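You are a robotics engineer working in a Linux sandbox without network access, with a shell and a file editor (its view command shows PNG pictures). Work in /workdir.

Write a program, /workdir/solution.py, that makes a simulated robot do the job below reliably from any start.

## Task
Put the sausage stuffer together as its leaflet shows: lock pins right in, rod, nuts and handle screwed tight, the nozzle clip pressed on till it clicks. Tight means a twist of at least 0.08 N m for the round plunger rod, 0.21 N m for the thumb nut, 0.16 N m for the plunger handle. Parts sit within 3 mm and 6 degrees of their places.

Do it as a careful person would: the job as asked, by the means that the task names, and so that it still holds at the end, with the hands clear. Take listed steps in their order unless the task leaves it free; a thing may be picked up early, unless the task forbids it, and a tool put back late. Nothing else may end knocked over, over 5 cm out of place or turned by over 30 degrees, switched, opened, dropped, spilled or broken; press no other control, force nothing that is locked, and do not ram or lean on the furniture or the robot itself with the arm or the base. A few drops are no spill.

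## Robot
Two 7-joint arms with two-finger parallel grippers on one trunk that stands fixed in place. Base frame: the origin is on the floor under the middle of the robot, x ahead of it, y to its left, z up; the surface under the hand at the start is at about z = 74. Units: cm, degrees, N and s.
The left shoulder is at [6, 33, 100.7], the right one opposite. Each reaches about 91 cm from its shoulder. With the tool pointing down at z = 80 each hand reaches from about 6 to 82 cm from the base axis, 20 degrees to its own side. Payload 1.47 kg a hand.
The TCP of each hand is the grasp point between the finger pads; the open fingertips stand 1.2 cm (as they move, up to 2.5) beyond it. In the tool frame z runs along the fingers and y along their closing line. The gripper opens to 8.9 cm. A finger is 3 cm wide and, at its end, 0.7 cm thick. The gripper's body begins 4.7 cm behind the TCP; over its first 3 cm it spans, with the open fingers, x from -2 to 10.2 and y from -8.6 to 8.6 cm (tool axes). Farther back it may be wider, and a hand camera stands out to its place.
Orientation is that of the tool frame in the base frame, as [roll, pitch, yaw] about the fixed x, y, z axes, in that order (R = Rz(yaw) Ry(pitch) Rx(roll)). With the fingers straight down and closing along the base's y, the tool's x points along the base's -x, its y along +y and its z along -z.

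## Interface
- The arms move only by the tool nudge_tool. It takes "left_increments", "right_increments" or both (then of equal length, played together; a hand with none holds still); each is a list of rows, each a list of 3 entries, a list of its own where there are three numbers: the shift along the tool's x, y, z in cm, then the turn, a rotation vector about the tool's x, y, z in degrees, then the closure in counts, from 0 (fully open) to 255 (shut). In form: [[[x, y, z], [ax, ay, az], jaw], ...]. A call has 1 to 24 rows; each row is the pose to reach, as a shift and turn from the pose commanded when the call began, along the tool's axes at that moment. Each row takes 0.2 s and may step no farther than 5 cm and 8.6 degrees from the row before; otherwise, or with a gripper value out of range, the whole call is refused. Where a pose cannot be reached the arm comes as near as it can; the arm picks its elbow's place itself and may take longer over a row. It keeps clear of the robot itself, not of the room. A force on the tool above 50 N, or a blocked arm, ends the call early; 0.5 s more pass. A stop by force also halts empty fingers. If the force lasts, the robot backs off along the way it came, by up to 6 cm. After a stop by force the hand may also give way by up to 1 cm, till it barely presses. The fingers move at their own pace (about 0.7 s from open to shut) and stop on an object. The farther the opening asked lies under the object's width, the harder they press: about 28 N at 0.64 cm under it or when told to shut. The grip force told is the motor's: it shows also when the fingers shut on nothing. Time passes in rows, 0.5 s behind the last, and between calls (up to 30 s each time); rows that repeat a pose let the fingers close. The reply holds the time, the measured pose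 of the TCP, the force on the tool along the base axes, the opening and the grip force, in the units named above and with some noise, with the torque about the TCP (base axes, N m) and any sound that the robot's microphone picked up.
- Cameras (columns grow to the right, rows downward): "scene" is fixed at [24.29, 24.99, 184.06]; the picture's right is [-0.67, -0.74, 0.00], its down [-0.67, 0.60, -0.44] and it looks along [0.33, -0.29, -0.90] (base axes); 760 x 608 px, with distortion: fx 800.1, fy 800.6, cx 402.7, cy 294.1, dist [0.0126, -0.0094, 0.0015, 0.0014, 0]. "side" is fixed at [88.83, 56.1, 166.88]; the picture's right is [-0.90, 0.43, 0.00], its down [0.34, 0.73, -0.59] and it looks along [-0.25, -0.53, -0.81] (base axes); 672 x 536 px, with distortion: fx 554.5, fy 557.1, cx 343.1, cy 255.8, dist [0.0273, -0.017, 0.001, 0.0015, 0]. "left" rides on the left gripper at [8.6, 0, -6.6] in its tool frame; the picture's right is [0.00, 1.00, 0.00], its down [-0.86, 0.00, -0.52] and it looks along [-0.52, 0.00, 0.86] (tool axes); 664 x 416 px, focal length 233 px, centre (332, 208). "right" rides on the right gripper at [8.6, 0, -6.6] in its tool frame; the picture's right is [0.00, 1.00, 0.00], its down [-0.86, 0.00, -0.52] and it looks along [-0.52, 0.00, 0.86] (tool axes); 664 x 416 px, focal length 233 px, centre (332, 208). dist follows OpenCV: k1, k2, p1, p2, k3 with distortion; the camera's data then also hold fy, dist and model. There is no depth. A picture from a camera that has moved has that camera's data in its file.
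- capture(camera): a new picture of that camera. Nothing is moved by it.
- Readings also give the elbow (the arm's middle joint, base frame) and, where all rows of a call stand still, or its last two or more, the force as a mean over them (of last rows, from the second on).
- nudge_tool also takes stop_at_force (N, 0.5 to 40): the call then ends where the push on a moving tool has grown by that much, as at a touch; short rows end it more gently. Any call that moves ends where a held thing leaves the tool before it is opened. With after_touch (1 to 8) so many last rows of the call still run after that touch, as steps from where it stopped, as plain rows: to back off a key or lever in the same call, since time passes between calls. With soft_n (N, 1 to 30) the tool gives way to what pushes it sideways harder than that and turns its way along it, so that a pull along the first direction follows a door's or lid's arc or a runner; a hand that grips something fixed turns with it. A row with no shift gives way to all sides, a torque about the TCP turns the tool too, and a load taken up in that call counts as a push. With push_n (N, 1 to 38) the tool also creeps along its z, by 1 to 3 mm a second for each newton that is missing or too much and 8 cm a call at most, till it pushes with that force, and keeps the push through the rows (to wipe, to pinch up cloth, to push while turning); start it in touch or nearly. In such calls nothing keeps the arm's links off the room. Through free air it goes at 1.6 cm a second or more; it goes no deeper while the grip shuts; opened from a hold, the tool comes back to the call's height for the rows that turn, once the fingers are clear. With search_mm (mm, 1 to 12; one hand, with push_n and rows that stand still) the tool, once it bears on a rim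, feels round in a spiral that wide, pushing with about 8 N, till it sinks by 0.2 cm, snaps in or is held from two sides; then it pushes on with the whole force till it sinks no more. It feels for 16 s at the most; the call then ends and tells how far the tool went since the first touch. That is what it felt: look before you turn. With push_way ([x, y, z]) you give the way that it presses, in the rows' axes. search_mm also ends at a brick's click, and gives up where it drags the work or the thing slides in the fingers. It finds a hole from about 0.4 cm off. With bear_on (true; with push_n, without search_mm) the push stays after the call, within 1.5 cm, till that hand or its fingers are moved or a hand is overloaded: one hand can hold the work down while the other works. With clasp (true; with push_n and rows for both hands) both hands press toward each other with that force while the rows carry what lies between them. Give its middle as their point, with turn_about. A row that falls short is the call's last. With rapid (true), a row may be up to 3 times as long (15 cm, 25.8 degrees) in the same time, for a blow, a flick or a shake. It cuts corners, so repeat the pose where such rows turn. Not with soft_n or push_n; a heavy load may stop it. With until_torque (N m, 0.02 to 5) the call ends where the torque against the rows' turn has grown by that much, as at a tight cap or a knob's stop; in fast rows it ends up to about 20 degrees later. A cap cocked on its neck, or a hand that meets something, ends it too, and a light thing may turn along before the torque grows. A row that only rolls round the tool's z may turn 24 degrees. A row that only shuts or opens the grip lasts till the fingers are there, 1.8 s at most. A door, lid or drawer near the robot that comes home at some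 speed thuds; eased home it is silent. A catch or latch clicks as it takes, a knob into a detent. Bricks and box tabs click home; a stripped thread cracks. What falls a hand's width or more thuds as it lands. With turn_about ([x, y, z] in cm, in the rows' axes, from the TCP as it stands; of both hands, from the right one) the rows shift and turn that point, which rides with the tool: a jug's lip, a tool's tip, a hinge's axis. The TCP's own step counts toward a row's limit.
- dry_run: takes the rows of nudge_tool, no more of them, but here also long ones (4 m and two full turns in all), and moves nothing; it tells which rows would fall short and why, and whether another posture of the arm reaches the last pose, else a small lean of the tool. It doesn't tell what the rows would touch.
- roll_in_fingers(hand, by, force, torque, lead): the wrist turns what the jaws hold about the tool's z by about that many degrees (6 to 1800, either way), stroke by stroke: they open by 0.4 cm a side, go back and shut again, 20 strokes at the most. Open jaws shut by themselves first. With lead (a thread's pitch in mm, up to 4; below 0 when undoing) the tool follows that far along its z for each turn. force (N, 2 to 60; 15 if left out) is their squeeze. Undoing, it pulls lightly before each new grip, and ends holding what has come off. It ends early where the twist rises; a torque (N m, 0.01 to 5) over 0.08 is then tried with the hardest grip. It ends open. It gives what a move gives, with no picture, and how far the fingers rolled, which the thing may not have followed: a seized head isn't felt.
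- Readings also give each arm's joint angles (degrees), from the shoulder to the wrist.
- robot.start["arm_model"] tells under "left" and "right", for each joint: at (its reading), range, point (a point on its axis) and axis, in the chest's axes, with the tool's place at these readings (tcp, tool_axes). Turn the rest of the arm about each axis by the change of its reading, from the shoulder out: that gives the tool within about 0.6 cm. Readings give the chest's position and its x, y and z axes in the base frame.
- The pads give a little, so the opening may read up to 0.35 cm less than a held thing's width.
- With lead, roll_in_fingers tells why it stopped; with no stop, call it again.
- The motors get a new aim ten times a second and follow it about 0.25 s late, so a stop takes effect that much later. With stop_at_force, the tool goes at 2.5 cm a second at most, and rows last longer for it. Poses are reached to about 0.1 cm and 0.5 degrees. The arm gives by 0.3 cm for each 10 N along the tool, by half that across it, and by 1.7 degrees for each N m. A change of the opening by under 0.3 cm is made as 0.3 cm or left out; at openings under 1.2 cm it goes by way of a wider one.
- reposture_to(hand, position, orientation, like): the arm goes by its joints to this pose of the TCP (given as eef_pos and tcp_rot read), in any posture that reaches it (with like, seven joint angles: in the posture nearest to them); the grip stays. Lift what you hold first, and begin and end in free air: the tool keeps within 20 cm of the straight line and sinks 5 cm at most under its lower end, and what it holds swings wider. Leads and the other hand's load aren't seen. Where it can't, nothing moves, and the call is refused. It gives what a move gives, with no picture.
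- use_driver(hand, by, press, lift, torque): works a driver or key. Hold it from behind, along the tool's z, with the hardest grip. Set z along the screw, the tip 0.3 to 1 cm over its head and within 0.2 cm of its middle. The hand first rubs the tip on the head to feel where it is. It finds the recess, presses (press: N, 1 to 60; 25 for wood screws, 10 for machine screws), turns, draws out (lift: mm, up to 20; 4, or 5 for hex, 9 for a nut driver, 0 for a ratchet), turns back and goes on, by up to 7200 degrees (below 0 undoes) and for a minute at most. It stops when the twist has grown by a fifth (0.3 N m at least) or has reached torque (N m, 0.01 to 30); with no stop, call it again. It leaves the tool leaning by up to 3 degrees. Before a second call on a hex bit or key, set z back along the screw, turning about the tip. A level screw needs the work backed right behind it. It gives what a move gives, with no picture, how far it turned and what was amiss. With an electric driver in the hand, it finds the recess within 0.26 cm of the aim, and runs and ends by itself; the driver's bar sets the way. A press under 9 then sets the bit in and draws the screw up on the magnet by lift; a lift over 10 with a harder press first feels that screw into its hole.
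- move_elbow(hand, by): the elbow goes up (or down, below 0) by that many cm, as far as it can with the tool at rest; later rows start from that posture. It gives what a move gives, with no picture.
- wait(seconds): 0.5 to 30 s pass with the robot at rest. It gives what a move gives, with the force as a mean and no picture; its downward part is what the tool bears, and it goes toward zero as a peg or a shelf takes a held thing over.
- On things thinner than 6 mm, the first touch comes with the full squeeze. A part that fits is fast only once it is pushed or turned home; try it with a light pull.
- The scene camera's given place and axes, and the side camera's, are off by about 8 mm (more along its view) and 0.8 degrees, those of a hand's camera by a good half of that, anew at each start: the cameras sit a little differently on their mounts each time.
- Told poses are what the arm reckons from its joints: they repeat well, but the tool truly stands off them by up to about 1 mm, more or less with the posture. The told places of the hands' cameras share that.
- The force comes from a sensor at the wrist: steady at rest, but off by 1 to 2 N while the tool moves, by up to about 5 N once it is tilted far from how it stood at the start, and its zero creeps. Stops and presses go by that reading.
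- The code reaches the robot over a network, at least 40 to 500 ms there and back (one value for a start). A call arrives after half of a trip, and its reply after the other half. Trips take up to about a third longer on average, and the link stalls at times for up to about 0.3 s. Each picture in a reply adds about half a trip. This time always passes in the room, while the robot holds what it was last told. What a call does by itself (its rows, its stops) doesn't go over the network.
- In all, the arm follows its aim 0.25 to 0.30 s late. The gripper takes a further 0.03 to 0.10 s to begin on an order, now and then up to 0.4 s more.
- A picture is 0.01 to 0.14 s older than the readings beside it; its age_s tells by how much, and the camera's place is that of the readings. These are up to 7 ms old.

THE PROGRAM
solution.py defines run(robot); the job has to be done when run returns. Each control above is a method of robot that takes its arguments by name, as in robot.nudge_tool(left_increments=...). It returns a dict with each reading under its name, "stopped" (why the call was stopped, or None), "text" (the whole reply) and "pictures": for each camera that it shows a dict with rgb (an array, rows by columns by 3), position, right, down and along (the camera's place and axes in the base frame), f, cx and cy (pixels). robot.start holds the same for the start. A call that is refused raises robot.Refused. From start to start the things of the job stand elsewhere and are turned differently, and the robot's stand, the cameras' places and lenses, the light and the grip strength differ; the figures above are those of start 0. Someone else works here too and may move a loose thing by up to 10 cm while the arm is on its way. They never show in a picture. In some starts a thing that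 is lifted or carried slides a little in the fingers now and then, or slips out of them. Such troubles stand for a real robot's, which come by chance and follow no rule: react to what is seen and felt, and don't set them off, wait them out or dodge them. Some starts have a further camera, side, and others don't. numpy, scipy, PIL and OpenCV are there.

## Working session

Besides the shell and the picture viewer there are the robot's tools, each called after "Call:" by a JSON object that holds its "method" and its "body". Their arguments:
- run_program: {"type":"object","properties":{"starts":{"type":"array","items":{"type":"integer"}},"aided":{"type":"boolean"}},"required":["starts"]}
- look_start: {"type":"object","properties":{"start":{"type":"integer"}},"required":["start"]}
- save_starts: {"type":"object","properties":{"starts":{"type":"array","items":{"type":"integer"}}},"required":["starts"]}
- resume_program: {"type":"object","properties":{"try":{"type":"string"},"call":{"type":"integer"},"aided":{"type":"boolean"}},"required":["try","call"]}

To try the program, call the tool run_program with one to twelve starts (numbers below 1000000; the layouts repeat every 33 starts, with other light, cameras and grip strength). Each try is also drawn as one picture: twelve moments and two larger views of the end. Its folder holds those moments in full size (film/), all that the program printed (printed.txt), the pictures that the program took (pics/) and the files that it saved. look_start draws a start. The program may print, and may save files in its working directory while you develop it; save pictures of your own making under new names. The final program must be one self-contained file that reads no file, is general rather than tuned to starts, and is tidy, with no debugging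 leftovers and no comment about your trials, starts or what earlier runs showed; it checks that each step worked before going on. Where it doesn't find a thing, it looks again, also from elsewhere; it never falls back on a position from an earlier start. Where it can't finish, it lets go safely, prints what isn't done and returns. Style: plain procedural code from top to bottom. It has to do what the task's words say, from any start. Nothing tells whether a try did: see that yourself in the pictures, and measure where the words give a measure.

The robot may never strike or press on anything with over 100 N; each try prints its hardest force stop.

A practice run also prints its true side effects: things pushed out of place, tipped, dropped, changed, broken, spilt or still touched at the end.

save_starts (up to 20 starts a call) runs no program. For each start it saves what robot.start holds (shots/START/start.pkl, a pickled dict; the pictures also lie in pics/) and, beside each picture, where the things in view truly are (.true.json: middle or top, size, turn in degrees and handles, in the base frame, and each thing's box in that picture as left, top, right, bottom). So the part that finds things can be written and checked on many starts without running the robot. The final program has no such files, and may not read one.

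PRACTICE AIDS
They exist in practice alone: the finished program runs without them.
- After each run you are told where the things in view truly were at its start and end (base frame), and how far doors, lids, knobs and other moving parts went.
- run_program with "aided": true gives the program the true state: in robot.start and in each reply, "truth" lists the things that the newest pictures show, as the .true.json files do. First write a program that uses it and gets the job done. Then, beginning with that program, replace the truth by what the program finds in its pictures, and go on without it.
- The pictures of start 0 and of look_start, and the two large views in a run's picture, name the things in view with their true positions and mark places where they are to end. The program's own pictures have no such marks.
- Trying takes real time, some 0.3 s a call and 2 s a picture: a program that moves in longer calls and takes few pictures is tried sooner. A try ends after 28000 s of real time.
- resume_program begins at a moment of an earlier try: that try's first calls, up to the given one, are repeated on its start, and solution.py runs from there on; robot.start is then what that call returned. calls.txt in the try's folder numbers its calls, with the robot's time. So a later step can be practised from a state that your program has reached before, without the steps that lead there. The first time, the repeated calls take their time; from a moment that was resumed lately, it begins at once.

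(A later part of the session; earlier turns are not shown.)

```bash
cd /workdir && cat src/40_motion.py src/50_sight.py src/65_survey.py
```

```text
# ---------------------------------------------------------------- what is known, and moving about

link = {}        # the robot
sounds = []      # what the microphone has picked up
arms = {}        # for each hand its latest readings and the pose that it was told to hold
places = {}      # the pose of each thing that lies or stands somewhere
held = {}        # for each hand with a part in it, the part's name and its pose in the tool's frame
lost = {}        # for each part whose place is not known, where it was last
fitted = []      # the parts that are on the base


class Trouble(Exception):
    """A step did not go as planned."""


def take_readings(reply):
    for hand in HANDS:
        pose = shift(*reply[hand + "_eef_pos"])
        pose[:3, :3] = Rotation.from_euler("xyz", reply[hand + "_tcp_rot"], degrees=True).as_matrix()
        arms.setdefault(hand, {"aim": pose, "jaw": 0, "crept": False}).update(
            pose=pose, joints=np.array(reply[hand + "_joint angles"]), width=reply[hand + "_grip_width"],
            squeeze=reply[hand + "_grip_force"], force=np.array(reply[hand + "_wrist_force"]), torque=np.array(reply[hand + "_torque"]))


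def order(control, **arguments):
    reply = getattr(link["robot"], control)(**arguments)
    take_readings(reply)
    sounds.append(str(reply.get("heard", "")))
    return reply


def check_loads():
    """Notice a part that has slipped out of the fingers."""
    for hand, (name, grip) in list(held.items()):
        if arms[hand]["jaw"] == 255 and arms[hand]["width"] < 0.5 * arms[hand]["gripped"]:
            del held[hand]
            lost[name] = (arms[hand]["pose"] @ grip)[:3, 3]
            raise Trouble(f"the {name} slipped out of the fingers")


def nudge(hand, steps, **options):
    """Play rows of six numbers each, counted from the pose that the hand was told to hold."""
    arm = arms[hand]
    rows = [[[float(value) for value in step[:3]], [float(value) for value in step[3:]], arm["jaw"]] for step in steps]
    reply = order("nudge_tool", **{hand + "_increments": rows}, **options)
    arm["aim"] = stepped(arm["aim"], steps[-1])
    miss = abs(step_between(arm["aim"], arm["pose"]))
    if reply["stopped"] or arm["crept"] or "push_n" in options or any("out of reach" in key for key in reply) or miss[3:].max() > 4:
        arm["aim"] = arm["pose"]
    arm["crept"] = "push_n" in options or (arm["crept"] and not np.any(steps))
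    check_loads()
    return reply


def glide(hand, goal, pace=2.0, **options):
    """Move the tool in a straight line, by at most pace cm a row. Returns whether it got there."""
    for _ in range(12):
        step, crept = step_between(arms[hand]["aim"], goal), arms[hand]["crept"]
        count = int(max(np.linalg.norm(step[:3]) / pace, np.linalg.norm(step[3:]) / 6)) + 1
        stopped = nudge(hand, [step * row / count for row in range(1, min(count, 24) + 1)], **options)["stopped"]
        if stopped and "left the tool" not in stopped:
            return False
        if count <= 24 and not stopped and not crept:
            break
    return np.linalg.norm(arms[hand]["pose"][:3, 3] - goal[:3, 3]) < 0.8


def set_jaws(hand, width):
    arms[hand]["jaw"] = int(np.clip(round(255 * (1 - width / WIDEST)), 0, 255))
    return nudge(hand, [np.zeros(6)])


def hand_solids(hand, tool):
    """The hand and what it holds."""
    width = arms[hand]["width"]
    load = [moved(shape_of(held[hand][0]), held[hand][1])] if hand in held else []
    return moved_solids(joined(pad_shape(width), linkage_shape(width), HOUSING, *load)["solids"], tool)


def arm_solids(hand):
    (tool,), (balls,) = forward(hand, arms[hand]["joints"])
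    elbow, wrist = balls[0, :3], balls[-1, :3]
    forearm = moved(tube(7, -6, np.linalg.norm(wrist - elbow) + 6), aimed(elbow, wrist - elbow, (0, 1, 0)))
    return np.vstack([hand_solids(hand, tool), joined(forearm, moved(joined(CAMERA, tube(5.5, -30, -15)), tool))["solids"]])


def solids_of(names):
    return np.vstack([np.zeros((0, 17))] + [moved_solids(shape_of(name)["solids"], places[name]) for name in names])


def obstacles(*without):
    return np.vstack([ROOM["solids"], solids_of(name for name in places if name not in without)])


def hand_gap(solids, tool, width):
    return min(gap(solids, placed(finger_skin(round(width, 1)), tool)), gap(solids, placed(HOUSING_SKIN, tool)))


def arm_gap(hand, posture, solids):
    """The room round the whole arm, with its load, in this posture."""
    (tool,), (balls,) = forward(hand, posture)
    load = [gap(solids, placed(part_skin(kind_of(held[hand][0])), tool @ held[hand][1]))] if hand in held else []
    return min(hand_gap(solids, tool, arms[hand]["width"]), gap(solids, balls), *load)


def best_posture(hand, tool, solids=None, like=None):
    """The least awkward posture for a pose, and its cost. With like, one that is near that posture."""
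    postures = postures_for(hand, tool)
    costs = strain(hand, postures)
    if like is not None:
        costs = 0.1 * costs + (((postures - like) / 30) ** 2).sum(1)
    best = None, np.inf
    for index in np.argsort(costs)[:60:3]:
        if costs[index] >= best[1]:
            break
        space = 4.0 if solids is None else gap(solids, forward(hand, postures[index])[1][0])
        if space > 0 and costs[index] + (4 - space) / 2 < best[1]:
            best = postures[index], costs[index] + (4 - space) / 2
    return best


def raised(hand, posture, height):
    """A like posture with the tool higher up, drawn in as far as the arm's reach demands."""
    tool = shift(z=height) @ forward(hand, posture)[0][0]
    while spare_reach(hand, tool) < 2 and tool[0, 3] > 25:
        tool = shift(*unit((SHOULDERS[hand] - tool[:3, 3]) * (1, 1, 0))) @ tool
    higher = best_posture(hand, tool, like=posture)[0]
    return posture if higher is None else higher


def route_risk(hand, route, solids):
    """By how much the arm lacks the room that it should have on its way through these postures."""
    way = np.vstack([np.linspace(one, two, int(abs(two - one).max() / 2.5) + 2) for one, two in zip(route, route[1:])])
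    tools = forward(hand, way)[0]
    ends = [(0.8 * arm_gap(hand, way[end], solids), tools[end, :3, 3]) for end in (0, -1)]
    beside = wall_room(hand, way)
    if (beside < np.minimum(1.8, beside[0] - 0.05 + 0.15 * abs(way - way[0])[:, :4].max(1))).any():
        return np.inf
    risk, skip = 0.0, 0
    for posture, tool in zip(way, tools):
        skip -= 1
        if skip < 0:
            need = min(2.5, *(min(space, 1.0) + 0.12 * np.linalg.norm(tool[:3, 3] - place) for space, place in ends))
            space = arm_gap(hand, posture, solids)
            risk, skip = max(risk, need - space), int(space >= 4)
        if risk > 3:
            break
    return risk


def routes(hand, start, end):
    yield [start, end]
    for height in (0, 7, 14):
        yield [start, raised(hand, (start + end) / 2, height), end]
    for height in (6, 12, 20, 28):
        one, two = raised(hand, start, height), raised(hand, end, height)
        yield from ([start, one, end], [start, two, end], [start, one, two, end], [start, one, raised(hand, (one + two) / 2, 8), two, end])
    chance = np.random.default_rng(0)
    for height in (0, 8, 16) * 60:
        one, two = (raised(hand, posture, height) if height else posture for posture in (start, end))
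        via = np.clip((one + two) / 2 + chance.normal(size=7) * (20, 15, 25, 15, 20, 20, 10), LOWEST + 8, HIGHEST - 8)
        if forward(hand, via)[0][0, 0, 3] > 28 and via[3] > 30:
            yield [start, one, via, two, end] if height else [start, via, end]


def swings_wide(hand, posture):
    """Whether the tool would stray from the straight line by more than the robot allows on the way to a posture."""
    way = forward(hand, np.linspace(arms[hand]["joints"], posture, 15))[0][:, :3, 3]
    return np.linalg.norm(way - np.linspace(way[0], way[-1], 15), axis=1).max() > 15 or way[:, 2].min() < way[[0, -1], 2].min() - 3.5


def repose(hand, tool, posture):
    """Go by the joints to a pose; where the robot would refuse that, in shorter stages."""
    angles = Rotation.from_matrix(tool[:3, :3]).as_euler("xyz", degrees=True)
    reply = None
    if not swings_wide(hand, posture):
        with contextlib.suppress(link["robot"].Refused):
            reply = order("reposture_to", hand=hand, position=tool[:3, 3].tolist(), orientation=angles.tolist(), like=posture.tolist())
    if reply is None and abs(posture - arms[hand]["joints"]).max() > 25:
        middle = (posture + arms[hand]["joints"]) / 2
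        repose(hand, forward(hand, middle)[0][0], middle)
        return repose(hand, tool, posture)
    blocked = reply["stopped"] if reply else not glide(hand, tool, stop_at_force=10)
    blocked = blocked or np.linalg.norm(arms[hand]["force"]) > 14
    arms[hand].update(aim=arms[hand]["pose"] if blocked else tool, crept=False)
    check_loads()
    if blocked:
        raise Trouble(f"the {hand} arm met something on its way")


def tuck_in(hand):
    """Swing the elbow away from the wall while the tool stays where it is."""
    postures = postures_for(hand, arms[hand]["pose"])
    postures = postures[wall_room(hand, postures) > 4]
    repose(hand, arms[hand]["pose"], postures[np.linalg.norm(postures - arms[hand]["joints"], axis=1).argmin()])


def travel(hand, tool, posture=None):
    """Bring the tool to a pose in free air, round whatever is in the way."""
    if wall_room(hand, arms[hand]["joints"])[0] < 1.5:
        tuck_in(hand)
    solids = np.vstack([obstacles(), arm_solids(OTHER[hand])])
    end = best_posture(hand, tool, solids, posture)[0]
    if end is None or arm_gap(hand, end, solids) < 0:
        raise Trouble(f"the {hand} arm cannot reach where it should go")
    best = np.inf, None
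    for route in routes(hand, arms[hand]["joints"], end):
        best = min(best, (route_risk(hand, route, solids), route), key=lambda pair: pair[0])
        if best[0] <= 0:
            break
    if best[0] > 1.5:
        raise Trouble(f"the {hand} arm has no clear way")
    for via in best[1][1:-1]:
        repose(hand, forward(hand, via)[0][0], via)
    repose(hand, tool, end)


def rest_pose(hand):
    return shift(34, 31 if hand == "left" else -27, 104) @ turn(z=180) @ DOWN


def make_way_for(hand):
    """Send the other arm back to its own side."""
    other = OTHER[hand]
    if np.linalg.norm(arms[other]["pose"][:3, 3] - rest_pose(other)[:3, 3]) > 2:
        travel(other, rest_pose(other))


# ---------------------------------------------------------------- looking

ON_BENCH = (0.5, 0.5, 0.02, 0, 0, 5)
IN_AIR = (0.25, 0.25, 0.25, 1, 1, 1)
IN_FINGERS = (0.3, 0.05, 0.15, 0.7, 3, 1.5)
SLID = (0.7, 0.05, 0.7, 0.7, 18, 1.5)


def look(hand):
    picture = link["robot"].capture(camera=hand)["pictures"][hand]
    return view_from(hand, picture)


def view_from(hand, picture):
    tool = arms[hand]["pose"].copy()
    tool[:3, :3] = Rotation.from_matrix(np.c_[picture["right"], picture["down"], picture["along"]]).as_matrix() @ MOUNT[:3, :3].T
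    view = make_view(hand, picture, tool, arms[hand]["width"])
    view["robot"] = np.vstack([hand_solids(hand, tool), arm_solids(OTHER[hand])])
    return view


def fit_pose(model, pose, views, others, spread, frame, tries=1):
    """Improve a pose by a step along the axes of the frame. Returns it and the share of edges that it meets."""
    blinds = [np.vstack([others, view["robot"]]) for view in views]
    spread = np.array(spread) + 1e-5

    def changed(numbers):
        return stepped(frame, numbers) @ inverse(frame) @ pose

    def scenes(numbers):
        return [(view, camera_of(view), model, changed(numbers), blind) for view, blind in zip(views, blinds)]

    results = [fit(scenes, spread, (5, 3, 2, 2))]
    for first in np.random.default_rng(0).normal(size=(tries - 1, 6)):
        results.append(fit(scenes, spread, (14, 10, 7, 5, 3, 2, 2), first * spread * (len(results) > 1)))
    most = max(count for _, _, count in results) + 1
    numbers, share, _ = max(results, key=lambda result: result[1] * min(1.0, 1.5 * result[2] / most) - 0.004 * np.linalg.norm(result[0] / spread))
    return changed(numbers), share


def refit(name, views, spread=ON_BENCH, tries=6):
    """Where the pictures show a thing that is near its known place."""
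    return fit_pose(shape_of(name), places[name], views, solids_of(other for other in places if other != name), spread,
                    shift(*apply(places[name], middle_of(name))), tries)


def refit_machine(view):
    """Move the base and what is fitted to it to where the picture shows them."""
    names = [name for name in ["base"] + fitted if kind_of(name) in ("base", "gasket", "barrel", "post")]
    machine = joined(*(moved(shape_of(name), places[name]) for name in names))
    level = shift(z=BENCH - places["base"][2, 3])
    change, share = fit_pose(machine, level, [view], solids_of(name for name in places if name not in names),
                             (0.15, 0.15, 0.05, 0, 0, 0.5), places["base"], 3)
    if share > 0.4:
        places.update({name: change @ places[name] for name in ["base"] + fitted})
    return share


def refit_top(name, view):
    """Where the upper end of a fitted part stands; it may be loose on its seat, or lean."""
    model = shape_of(name)
    upper = dict(model, edges=model["edges"][model["edges"][:, 2] > model["edges"][:, 2].max() - 6])
    pose, share = fit_pose(upper, places[name], [view], solids_of(other for other in places if other != name),
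                           (0.18, 0.18, 0, 0, 0, 0), places["base"], 4)
    if share > 0.45:
        places[name] = pose
    return share


def refit_held(view, spread=IN_FINGERS, tries=8):
    """How the picture shows the part lying in the fingers."""
    hand, tool = view["hand"], view["tool"]
    name, grip = held[hand]
    fingers = moved_solids(joined(pad_shape(view["width"]), linkage_shape(view["width"]))["solids"], tool)
    pose, share = fit_pose(shape_of(name), tool @ grip, [dict(view, robot=fingers)], solids_of(places), spread,
                           tool @ shift(z=fingertip(view["width"]) - 0.8), tries)
    return inverse(tool) @ pose, share


def finger_edges(width):
    """The edges of the finger pads that the hand's own camera sees."""
    y, tip = width / 2 + 0.015, fingertip(width) - 0.2
    edges = []
    for side in SIDES:
        edges += [straight_edge((-1.43, side * y, tip - 3.4), (-1.43, side * y, tip - 0.4), (0, -side, 0), (-1, 0, 0), 0, BLACK),
                  straight_edge((-1.1, side * y, tip), (1.1, side * y, tip), (0, -side, 0), (0, 0, 1), 0, BLACK),
                  straight_edge((1.47, side * (y + 0.05), tip + 0.05), (1.47, side * (y + 0.45), tip + 0.05), (1, 0, 0), (0, 0, 1), 0, BLACK)]
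    return shape(edges)


def calibrate(views):
    """Find how the cameras sit on the hands, from pictures of the base and of the fingers."""
    start, others = dict(mounts), solids_of(name for name in places if name != "base")
    pads = [finger_edges(view["width"]) for view in views]
    blinds = [np.vstack([others, view["robot"]]) for view in views]

    def scenes(numbers):
        mount = {hand: stepped(start[hand], numbers[6 * k:6 * k + 6]) for k, hand in enumerate(HANDS, 1)}
        base = stepped(places["base"], numbers[:6])
        return [scene for view, edges, blind in zip(views, pads, blinds) for camera in [view["tool"] @ mount[view["hand"]]]
                for scene in ((view, camera, SHAPES["base"], base, blind), (view, camera, edges, view["tool"], others[:0]))]

    numbers, share, _ = fit(scenes, (1, 1, 0.05, 0.1, 0.1, 3) + (0.3, 0.3, 0.3, 0.5, 0.5, 0.5) * 2, (12, 9, 6, 4, 3, 2, 2))
    places["base"] = stepped(places["base"], numbers[:6])
    mounts.update({hand: stepped(start[hand], numbers[6 * k:6 * k + 6]) for k, hand in enumerate(HANDS, 1)})
    return share


def viewpoint(point, distance, bearing, slant, roll=0):
    """The tool's pose from which its camera looks at a point, along a bearing and so far off the vertical."""
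    return shift(*point) @ turn(z=bearing) @ turn(y=180 - slant) @ turn(z=roll + 90) @ shift(z=-distance) @ inverse(MOUNT)


# ---------------------------------------------------------------- looking round

def look_from(hand, tools):
    """Take a picture from the first of these poses that the hand can get to. Returns a list of it, or an empty one."""
    solids = np.vstack([obstacles(), arm_solids(OTHER[hand])])
    for tool in tools:
        if spare_reach(hand, tool) > 1.5 and hand_gap(solids, tool, WIDEST) > 3 and best_posture(hand, tool, solids)[1] < 6:
            travel(hand, tool)
            return [look(hand)]
    return []


def bench_views(hand):
    """Pictures of a hand's half of the bench."""
    make_way_for(hand)
    set_jaws(hand, WIDEST)
    views = []
    side = np.sign(SHOULDERS[hand][1])
    for x, y, tilt, yaw in ((39, 12, 0, 0), (56, 13, 15, 5), (57, 30, 15, 20), (39, 29, 0, 25)):
        views += look_from(hand, (shift(x - back, side * y, 102 + up) @ turn(z=-side * yaw) @ turn(y=-tilt) @ DOWN
                                  for back, up in ((0, 0), (0, 4), (4, 8), (10, 8))))
    return views


def close_views(hand, point):
    """Pictures of a place from several sides."""
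    make_way_for(hand)
    ahead, views = heading(point - SHOULDERS[hand]), []
    for bearing, roll, slants in ((ahead, 0, range(30, 70, 5)), (ahead, 180, range(-10, 40, 5)), (ahead * 2.5, 0, range(55, 80, 5))):
        views += look_from(hand, (viewpoint(point, distance, bearing, slant, roll) for slant in slants for distance in (21, 25)))
    return views


def on_bench(view, grid):
    """The pixels of a grid of points, and which of these the picture shows."""
    seen = apply(inverse(camera_of(view)), grid)
    pixels = pixels_of(view, seen)
    shown = (seen[..., 2] > 1) & (pixels > 0).all(-1) & (pixels < view["shades"].shape[1::-1]).all(-1)
    shown[shown] = ~hidden(view["robot"], camera_of(view)[:3, 3], grid[shown], margin=-0.3)
    return pixels, shown


def find_wall(view):
    """The wall stands where the bench's wood ends on the right, and no nearer than the elbow is now."""
    ys = np.arange(-42, -70, -0.2)
    pixels, shown = on_bench(view, np.stack(np.meshgrid(np.arange(30, 60), ys, BENCH), axis=-1)[:, :, 0])
    shades = sample(view["shades"], pixels)
    warmth = np.ma.median(np.ma.array(shades[..., 1:].sum(2) / (shades[..., 0] + 12), mask=~shown), axis=1)
    edge = ys[3 + (warmth[:-6] - warmth[6:]).argmax()]
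    set_wall(0)
    set_wall(min(edge, wall_room("right", arms["right"]["joints"])[0]))
```

```bash
cd /workdir && cat src/60_grasp.py src/70_handling.py
```

```text
# ---------------------------------------------------------------- choosing a grip
# A hold is a point of a part, the axis along which the fingers close on it, its width there,
# the room to leave on each side, how far below the point the pads may go, and a cost.

HOLDS = {
    "base": [((0, 0, 6.8), Y, 8.0, 0.44, 0.6, 0)],
    "gasket": [((0, 4.26, 0.29), Y, 0.92, 0.7, 0.2, 0)],
    "seal": [((0, 3.49, 0.39), Y, 1.03, 0.55, 0.17, 0)],
    "piston": [((0, 0, 2.75), Y, 2.4, 1.0, 0.55, 0)],
    "rod": [((0, 0, 10.6), Y, 1.4, 0.8, 0.9, 0), ((0, 0, 8.0), Y, 1.4, 0.8, 2, 1), ((0, 0, 5.5), Y, 1.4, 0.8, 2, 1)],
    "barrel": [((0, 0, z), Y, 8.7, 0.09, 2.2, cost) for z, cost in ((7, 0), (5.5, 0.5), (8.5, 0.5))],
    "post": [((0, 0, z), axis, 1.4, 0.7, 2, cost) for z, cost in ((9, 0), (11.5, 0.5), (14, 1)) for axis in (X, Y)],
    "pin": [((0.9, 0, 0), Y, 1.85, 0.8, 0.8, 0)],
    "crossbar": [((0, y, 0.7), X, 3.2, 0.9, 0.55, abs(y) / 2) for y in (0, 3)] + [((0, 4, 0.7), Z, 1.4, 0.9, 1.4, 1)],
    "nut": [((0, 0, 1.15), Y, 2.94, 0.9, 0.65, 0)],
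    "handle": [((0, 0, 2.1), X, 2.1, 0.9, 1.0, 0), ((0, 0, 1.57), Z, 3.14, 0.9, 0.9, 0), ((0, 3.8, 1.57), Z, 3.14, 0.9, 0.9, 0.5)],
    "nozzle": [((-3.9, 0, 0), Y, 2.15, 0.8, 0.9, 0)],
    "clip": [((0, 0, 0.3), Y, 5.9, 0.7, 0.9, 0)],
}
# How far each part goes in, along its way, from where it can first touch.
TRAVELS = {"gasket": 1.4, "piston": 0.2, "seal": 1.0, "rod": 1.35, "barrel": 16.8, "post": 3.3, "pin": 3.0, "crossbar": 5.4,
           "nut": 1.25, "handle": 1.3, "nozzle": 3.7, "clip": 1.4}
LEADING = {"barrel": (0.0, 0, 0), "post": (0.0, 0, 0), "pin": (5.0, 0, 0), "nozzle": (0.0, 0, 0)}
SHORT = {"gasket": 1.6, "seal": 1.0, "pin": 1.4}
STANDOFF = 5.0
MEETING_PLACE = (42, 0, 98)
SCREWED = ("rod", "nut", "handle")
PASSED = ("rod", "post", "crossbar", "handle", "nozzle", "clip", "barrel")


def way_of(name):
    return X if kind_of(name) == "pin" else -Z


def grips_of(name, pose, holds=None):
    """All ways to take a part that lies so."""
    grips, seen = [], set()
    for (point, axis, width, slack, sink, cost), twin in itertools.product(holds or HOLDS[kind_of(name)], SYMMETRIES[kind_of(name)]):
        point, axis = apply(pose @ twin, point), (pose @ twin)[:3, :3] @ axis
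        if abs(axis[2]) > 0.3:
            continue
        sink = min(sink, point[2] - BENCH - 0.17)
        for tilt, flip in itertools.product(range(-75, 76, 15), (0, 180)):
            sine, cosine = abs(np.sin(np.radians(tilt))), np.cos(np.radians(tilt))
            inset = min(1.5, max(sink / 2, sink - 1.3 * cosine) / max(sine, 1e-3))
            depth = min(1.5, (sink - inset * sine) / cosine)
            upright = aimed(point, axis * axis[2] - Z, np.cross(Z, axis))
            tool = upright @ turn(y=-tilt) @ shift(np.sign(tilt) * (inset - 1.5), 0, depth - fingertip(width)) @ turn(z=flip)
            key = tuple(np.round(tool[:3].ravel() + 0.013, 1))
            if key not in seen:
                seen.add(key)
                grips.append({"tool": tool, "grip": inverse(tool) @ pose, "width": width, "opening": min(width + 2 * slack, WIDEST),
                              "cost": cost + (tilt / (50 if sink > 0.45 else 8)) ** 2 + 0.3 * (1.5 - inset) / sink, "twin": twin})
    return grips


def grip_key(grip):
    """The same for grips that differ only by the part's symmetry."""
    return tuple(np.round((grip["grip"] @ grip["twin"])[:3].ravel() + 0.013, 1))


def crowding(others, poses, width, in_room=True):
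    """The cost of coming close to other things at these poses of the hand; infinite where it would touch."""
    fingers = housing = 4.0
    for tool in poses:
        fingers = min(fingers, gap(others, placed(finger_skin(round(width, 1)), tool)))
        housing = min(housing, gap(others, placed(HOUSING_SKIN, tool)))
        housing = min(housing, gap(ROOM["solids"], placed(linkage_skin(round(width, 1)), tool))) if in_room else housing
        if min(fingers, housing) < 0.08:
            return np.inf
    return 3 * ramp(fingers, 1.0, 0.08) ** 2 + 3 * ramp(housing, 2.0, 0.08) ** 2


def reach_cost(hand, poses):
    spare = min(spare_reach(hand, tool) for tool in poses)
    return np.inf if spare < 0.25 else 2 * ramp(spare, 3, 0.25) ** 2


def lift_of(name):
    """Far enough up to be clear of the rack or of whatever the part lies beside."""
    return 4.5 if kind_of(name) in ("post", "rod") else 2.0


def taking(hand, name, grip, without=()):
    """The cost of taking a part with this grip, and the posture for it."""
    tool = grip["tool"]
    approach = [tool @ shift(z=-back) for back in (0, 2.5, STANDOFF)]
    lifted = shift(z=lift_of(name)) @ tool
    cost = reach_cost(hand, [tool, lifted, approach[-1]])
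    others, own = solids_of(other for other in places if other not in (name, *without)), np.vstack([ROOM["solids"], solids_of([name])])
    if cost == np.inf or min(hand_gap(own, pose, grip["opening"]) for pose in approach[:2]) < 0.03:
        return np.inf, None
    cost += max(crowding(others, approach, grip["opening"]), crowding(others, [tool, lifted], grip["width"]))
    if cost == np.inf:
        return np.inf, None
    posture, awkward = best_posture(hand, tool, np.vstack([ROOM["solids"], others]))
    return cost + awkward, posture


def leaving(hand, name, grip, goals, back):
    """The cheapest of these goals for a part so gripped, which comes to it from the offset back: cost, goal and posture."""
    others = solids_of(other for other in places if other != name)
    options = []
    for goal in goals:
        tool = goal @ inverse(grip["grip"])
        cost = reach_cost(hand, [tool, shift(*back) @ tool]) if tool[2, 2] < 0.1 else np.inf
        if cost < np.inf:
            options.append((cost + strain(hand, postures_for(hand, tool)).min(initial=np.inf), cost, goal, tool))
    best = np.inf, None, None
    for bound, cost, goal, tool in sorted(options, key=lambda option: option[0]):
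        if bound >= best[0]:
            break
        if hand_gap(ROOM["solids"], tool, grip["width"]) < 0.03:
            continue
        cost += crowding(others, [shift(*share * back) @ tool for share in (0, 0.3, 0.6, 1)], grip["width"]) / 2
        if cost < np.inf:
            cost += crowding(others, [tool @ shift(z=-away) for away in (0, 2.5, STANDOFF)], min(grip["width"] + 0.55, WIDEST)) / 2
        if cost < best[0]:
            posture, awkward = best_posture(hand, tool, np.vstack([ROOM["solids"], others]))
            best = min(best, (cost + awkward, goal, posture), key=lambda option: option[0])
    return best


def choose_grip(name, afterwards, hands=HANDS, without=()):
    """The best hand and grip for a part, given afterwards(hand, grip), the cost of what is to be done with it."""
    options = []
    for hand, grip in itertools.product(hands, grips_of(name, places[name])):
        cost = grip["cost"] + reach_cost(hand, [grip["tool"], shift(z=lift_of(name)) @ grip["tool"]])
        if cost < np.inf:
            options.append((cost, hand, grip))
    best, later = {"total": np.inf}, {}
    for bound, hand, grip in sorted(options, key=lambda option: option[0]):
        key = hand, grip_key(grip)
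        if bound + later.get(key, 0) >= best["total"]:
            continue
        cost, posture = taking(hand, name, grip, without)
        if cost + grip["cost"] < best["total"] and key not in later:
            later[key] = afterwards(hand, grip)
        if cost + grip["cost"] + later.get(key, 0) < best["total"]:
            best = dict(grip, hand=hand, posture=posture, total=cost + grip["cost"] + later[key])
    return best if best["total"] < np.inf else None


def seat_of(name):
    return places["base"] @ SEATS[name]


def blindness(name, grip, way):
    """The cost of a grip from which the camera cannot watch the part's leading end go in."""
    eye = apply(inverse(grip["grip"]), MOUNT[:3, 3])
    point = np.array(LEADING.get(kind_of(name), (0.0, 0.0, 0.0))) + (kind_of(name) == "barrel") * 4.4 * unit(eye * (1, 1, 0))
    off_axis, off_middle = angle_between(point - eye, way), angle_between(apply(grip["grip"], point) - MOUNT[:3, 3], MOUNT[:3, 2])
    return 4 * ramp(off_axis, 22, 10) + 4 * ramp(off_axis, 55, 85) ** 2 + 6 * ramp(off_middle, 30, 42)


def seating(hand, name, grip):
    """The best way to bring a part, so gripped, to its seat."""
    kind, seat = kind_of(name), seat_of(name)
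    if kind in SCREWED and (grip["grip"][2, 2] > -0.995 or np.hypot(*grip["grip"][:2, 3]) > 0.6):
        return np.inf, None, None
    way = seat[:3, :3] @ way_of(name)
    short = SHORT.get(kind, 0)
    goals = [shift(*-short * way) @ seat @ twin for twin in SYMMETRIES[kind]]
    if kind == "rod" and arms[OTHER[hand]]["jaw"] == 255 and OTHER[hand] not in held:
        goals = [goal for goal in goals if (goal @ inverse(grip["grip"]))[:2, 0] @ arms[OTHER[hand]]["pose"][:2, 2] > 0]
    cost, goal, posture = leaving(hand, name, grip, goals, -max(TRAVELS[kind] + 2 - short, 2.5) * way)
    return cost + (blindness(name, grip, way_of(name)) if kind in LEADING else 0), goal, posture


def choose_touch(tools, back, width, without, hands=HANDS):
    """The best hand and pose, of these, for a push with empty fingers that comes from the offset back."""
    others = solids_of(name for name in places if name not in without)
    best = {"total": np.inf}
    for hand, (cost, tool) in itertools.product(hands, tools):
        way = [shift(*share * back) @ tool for share in (0, 0.5, 1)]
        cost += reach_cost(hand, way)
        cost += crowding(others, way, width) if cost < best["total"] else np.inf
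        if cost < best["total"]:
            posture, awkward = best_posture(hand, tool, np.vstack([ROOM["solids"], others]))
            best = min(best, {"total": cost + awkward, "hand": hand, "tool": tool, "posture": posture}, key=lambda option: option["total"])
    if best["total"] == np.inf:
        raise Trouble(f"no hand can press on the {without[0]}")
    return best["hand"], best["tool"], best["posture"]


def seating_grips(hand, name):
    """The grips with which a hand could fit a part, the best first."""
    costs, grips = {}, []
    for grip in grips_of(name, seat_of(name)):
        key = grip_key(grip)
        if key not in costs:
            costs[key] = grip["cost"] + seating(hand, name, grip)[0]
        if costs[key] < np.inf:
            grips.append(dict(grip, hand=hand, total=costs[key]))
    return sorted(grips, key=lambda grip: grip["total"])


def meeting(giver, given, wanted):
    """How the part, so gripped, can be passed on into one of the wanted grips: that grip with its place and postures."""
    taker, solids = OTHER[giver], obstacles()
    fingers = moved_solids(joined(pad_shape(given["opening"]), linkage_shape(given["opening"]), HOUSING, CAMERA)["solids"], inverse(given["grip"]))
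    pairs = []
    for grip in wanted:
        if len(pairs) < 12 and angle_between(grip["grip"][2, :3], given["grip"][2, :3]) > 70:
            poses = [inverse(grip["grip"]) @ shift(z=-back) for back in (0, 2.5, STANDOFF)]
            pairs += [(grip["total"] + cost, grip) for cost in [crowding(fingers, poses, grip["opening"], False)] if cost < np.inf]
    best = {"total": np.inf}
    for bound, grip in sorted(pairs, key=lambda pair: pair[0])[:3]:
        grips = {giver: given["grip"], taker: grip["grip"]}
        frame = aimed(inverse(grips[taker])[:3, 3], grips["right"][2, :3] - grips["left"][2, :3], (0.6, 0.5, 0.4))
        for spin, swing in itertools.product(range(0, 360, 30), (0, 25, -25)):
            pose = shift(*MEETING_PLACE) @ turn(x=swing - 90) @ turn(z=spin) @ inverse(frame)
            tools = {hand: pose @ inverse(grips[hand]) for hand in HANDS}
            if all(tool[2, 2] < 0.2 and hand_gap(solids, tool @ shift(z=-2), WIDEST) > 2 for tool in tools.values()):
                postures = {hand: best_posture(hand, tools[hand], solids) for hand in HANDS}
                total = bound + sum(cost for _, cost in postures.values()) / 2
                if total < best["total"]:
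                    best = dict(grip, total=total, place=pose, posture=postures[taker][0], offering=postures[giver][0])
    return best


# ---------------------------------------------------------------- taking and putting

def grasp(name, grip, spread=ON_BENCH):
    """Go to a part, look at it once more, and close the fingers on it."""
    hand = grip["hand"]
    set_jaws(hand, grip["opening"])
    travel(hand, grip["tool"] @ shift(z=-STANDOFF), grip["posture"])
    view = look(hand)
    pose, share = refit(name, [view], spread)
    if share < 0.65:
        pose, share = max((pose, share + 0.1), refit(name, [view], np.multiply(spread, 3), 30), key=lambda result: result[1])
    if share < 0.5:
        lost[name] = places[name][:3, 3]
        raise Trouble(f"the {name} is not where it was")
    places[name] = pose
    tool = pose @ inverse(grip["grip"])
    if np.linalg.norm(step_between(grip["tool"], tool) / (1, 1, 1, 10, 10, 10)) > 1.5:
        raise Trouble(f"the {name} has moved")
    glide(hand, tool @ shift(z=1 - STANDOFF))
    if not glide(hand, tool, 0.5, stop_at_force=8):
        lost[name] = places[name][:3, 3]
        raise Trouble(f"the fingers met something on their way to the {name}")
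    set_jaws(hand, 0)
    if not -0.5 < arms[hand]["width"] - grip["width"] < 0.4:
        set_jaws(hand, grip["opening"])
        lost[name] = places[name][:3, 3]
        raise Trouble(f"the fingers did not close on the {name} as they should")
    arms[hand]["gripped"] = arms[hand]["width"]


def note_grip(name, grip):
    offset = (inverse(arms[grip["hand"]]["pose"]) @ places.pop(name))[:3, 3] - grip["grip"][:3, 3]
    held[grip["hand"]] = name, shift(offset[0], 0, offset[2]) @ grip["grip"]


def take(name, grip):
    """Pick a part up and see how it lies in the fingers."""
    hand = grip["hand"]
    make_way_for(hand)
    grasp(name, grip)
    note_grip(name, grip)
    glide(hand, shift(z=lift_of(name)) @ arms[hand]["aim"], 0.8)
    check_grip(look(hand))


def check_grip(view):
    """Note how the part lies in the fingers. Returns whether it has slid in them."""
    hand = view["hand"]
    name, before = held[hand]
    grip, share = refit_held(view)
    if share < 0.8:
        far, better = refit_held(view, SLID, 40)
        grip, share = (far, better) if better > share + 0.13 else (grip, share)
    if share < 0.3:
        raise Trouble(f"the {name} is not seen in the fingers")
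    held[hand] = name, grip
    change = step_between(before, grip)
    return np.linalg.norm(change[:3]) > 0.7 or np.linalg.norm(change[3:]) > 6


def grip_of(hand):
    return {"grip": held[hand][1], "width": arms[hand]["width"], "opening": min(arms[hand]["width"] + 1.2, WIDEST)}


def draw_back(hand, opening=1.2):
    """Open the fingers by so much and draw them back."""
    set_jaws(hand, arms[hand]["width"] + opening)
    glide(hand, arms[hand]["aim"] @ shift(z=-STANDOFF), 0.8)


def let_go(hand):
    name, grip = held.pop(hand)
    places[name] = arms[hand]["pose"] @ grip
    draw_back(hand, 0.65 if kind_of(name) in ("pin", "seal", "gasket") else 1.2)


def hand_over(giver, plan):
    """Pass a part to the other hand."""
    taker, name = OTHER[giver], held[giver][0]
    make_way_for(giver)
    travel(giver, plan["place"] @ inverse(held[giver][1]), plan["offering"])
    check_grip(look(giver))
    places[name] = arms[giver]["pose"] @ held.pop(giver)[1]
    try:
        grasp(name, dict(plan, tool=places[name] @ inverse(plan["grip"])), IN_AIR)
    except Trouble:
        lost.pop(name, None)
        held[giver] = name, inverse(arms[giver]["pose"]) @ places.pop(name)
        raise
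    note_grip(name, plan)
    draw_back(giver)
    check_grip(look(taker))
    make_way_for(taker)


def free_spots(name, rests, keep_free):
    """Poses on the open bench for a part that is to lie in one of these ways, the handiest first."""
    solids, spots = np.vstack([solids_of(other for other in places if other != name), keep_free]), []
    side = np.clip(places[name][1, 3], -20, 20) if name in places else 0
    for x, y, rest in itertools.product(range(36, 70, 3), range(-33, 40, 3), rests):
        balls = placed(part_skin(kind_of(name)), shift(x, y) @ rest)
        space = gap(solids, balls) if balls[:, 0].min() > 31 and balls[:, 1].min() > ROOM["wall"] + 9 else 0
        if space > 1.5:
            spots.append((2 * (4 - space) + np.hypot(x - 48, y - side) / 10, shift(x, y) @ rest))
    return [spot for _, spot in sorted(spots, key=lambda pair: pair[0])[:6 * len(rests)]]


def put_down(hand, spots):
    """Lay the part in the hand on the best of these spots."""
    name = held[hand][0]
    _, spot, posture = leaving(hand, name, grip_of(hand), spots, 2.5 * Z)
    if spot is None:
        raise Trouble(f"there is nowhere to put the {name} down")
    travel(hand, shift(z=2.5) @ spot @ inverse(held[hand][1]), posture)
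    if check_grip(look(hand)):
        raise Trouble(f"the {name} has slid in the fingers")
    glide(hand, shift(z=0.6) @ spot @ inverse(held[hand][1]), 0.8, stop_at_force=5)
    glide(hand, shift(z=-0.3) @ spot @ inverse(held[hand][1]), 0.2, stop_at_force=3)
    let_go(hand)
    places[name] = spot
    places[name], share = refit(name, [look(hand)])
    if share < 0.45:
        lost[name] = spot[:3, 3]
        raise Trouble(f"the {name} did not stay where it was put")


def put_aside(name, keep_free):
    """Move a loose part to a free spot."""
    spots = free_spots(name, [resting(name, turn(z=yaw) @ places[name]) for yaw in (0, 45, -45, 90)], keep_free)
    grip = choose_grip(name, lambda hand, grip: leaving(hand, name, grip, spots, 2.5 * Z)[0])
    if grip is None:
        raise Trouble(f"the {name} cannot be moved out of the way")
    take(name, grip)
    put_down(grip["hand"], spots)


def any_spots(name):
    return free_spots(name, [turn(z=yaw) @ rest for rest in rests_of(name)[:2] for yaw in range(0, 360, 45)], solids_of(["base"]))


def loose_parts():
    return [name for name in places if name in SEATS and name not in ["base"] + fitted]


def plan_pickup(name, without=()):
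    """The best grip for a part: to fit it at once, else to pass it to the other hand, else to lay it down nearer."""
    grip = choose_grip(name, lambda hand, grip: seating(hand, name, grip)[0], without=without)
    if grip is None and kind_of(name) in PASSED:
        wanted = {hand: seating_grips(OTHER[hand], name) for hand in HANDS}
        grip = choose_grip(name, lambda hand, grip: meeting(hand, grip, wanted[hand])["total"], without=without)
    return grip


def pick_up(name):
    """Take a part, or its twin if that is easier to get at, or else clear the way to it."""
    for twin in [other for other in loose_parts() if kind_of(other) == kind_of(name) and other != name] + [name]:
        grip = plan_pickup(name)
        if grip:
            return take(name, grip)
        places[name], places[twin] = places[twin], places[name]
    movable = [other for other in loose_parts() if other != name and kind_of(other) not in ("post", "rod")]
    movable.sort(key=lambda other: gap(solids_of([other]), np.r_[places[name][:3, 3] - (6, 0, 0), 20][None]))
    for without in [[other] for other in movable[:3]] + [movable]:
        grip = plan_pickup(name, without)
        if grip:
            hand = joined(pad_shape(grip["opening"]), linkage_shape(grip["opening"]), HOUSING, CAMERA, tube(6, -40, -15))
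            needed = np.vstack([moved_solids(hand["solids"], grip["tool"] @ shift(z=-back)) for back in (0, STANDOFF)])
            return put_aside(min(without, key=lambda other: gap(needed, placed(part_skin(kind_of(other)), places[other]))), needed)
    spots = any_spots(name)
    grip = choose_grip(name, lambda hand, grip: leaving(hand, name, grip, spots, 2.5 * Z)[0])
    if grip is None:
        raise Trouble(f"no hand can get at the {name}")
    take(name, grip)


def fetch(name):
    """Get a part into a hand so that it can be fitted, and return that hand."""
    for _ in range(10):
        hand, part = next(((hand, held[hand][0]) for hand in held), (None, None))
        if hand is None:
            pick_up(name)
        elif part == name and seating(hand, name, grip_of(hand))[0] < np.inf:
            return hand
        else:
            plan = meeting(hand, grip_of(hand), seating_grips(OTHER[hand], name) if part == name and kind_of(name) in PASSED else [])
            if plan["total"] < np.inf:
                hand_over(hand, plan)
            else:
                put_down(hand, any_spots(part))
    raise Trouble(f"no hand gets a good grip on the {name}")


def swept_by_base(goal):
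    step = step_between(places["base"], goal)
    plate = box((-6.6, 6.6), (-10.8, 10.8), (0, 6))["solids"]
    return np.vstack([moved_solids(plate, stepped(places["base"], step * share)) for share in np.linspace(0, 1, 5)])


def in_the_way(solids, space):
    return [name for name in places if name != "base" and gap(solids, placed(part_skin(kind_of(name)), places[name])) < space]


def base_goal():
    """Where both hands reach down on to the finished stuffer, with the least clearing up to get it there."""
    best = np.inf, None
    for x, y in itertools.product(range(56, 67), range(-8, 11)):
        goal = shift(x, y, places["base"][2, 3])
        cost = np.linalg.norm(goal[:2, 3] - places["base"][:2, 3]) / 10
        cost += sum(1.5 * ramp(spare_reach(hand, goal @ shift(z=28) @ DOWN), 4.5, 0.5) ** 2 + reach_cost(hand, [goal @ shift(z=28) @ DOWN]) for hand in HANDS)
        if cost < best[0]:
            swept = swept_by_base(goal)
            cost += sum(1 if name in SEATS else 0.5 for name in in_the_way(swept, 2.2)) + 99 * any(name not in SEATS for name in in_the_way(swept, 0.8))
            best = min(best, (cost, goal), key=lambda pair: pair[0])
    return best[1]


def bring_base_near():
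    """The base is too heavy to lift, so it is slid along the bench."""
    goal = base_goal()
    swept = swept_by_base(goal)
    for name in in_the_way(swept, 2.2):
        if name in SEATS:
            put_aside(name, swept)
    way = [stepped(places["base"], step_between(places["base"], goal) * share) for share in (0.25, 0.5, 0.75, 1)]
    grip = choose_grip("base", lambda hand, grip: sum(leaving(hand, "base", grip, [pose], 0 * Z)[0] for pose in way) / 4)
    if grip is None:
        raise Trouble("no hand can slide the base nearer")
    hand = grip["hand"]
    make_way_for(hand)
    grasp("base", grip)
    held[hand] = "base", inverse(arms[hand]["pose"]) @ places.pop("base")
    glide(hand, goal @ inverse(held[hand][1]), 0.6)
    let_go(hand)
    places["base"][2, 3] = goal[2, 3]
    places["base"] = refit("base", [look(hand)])[0]
```

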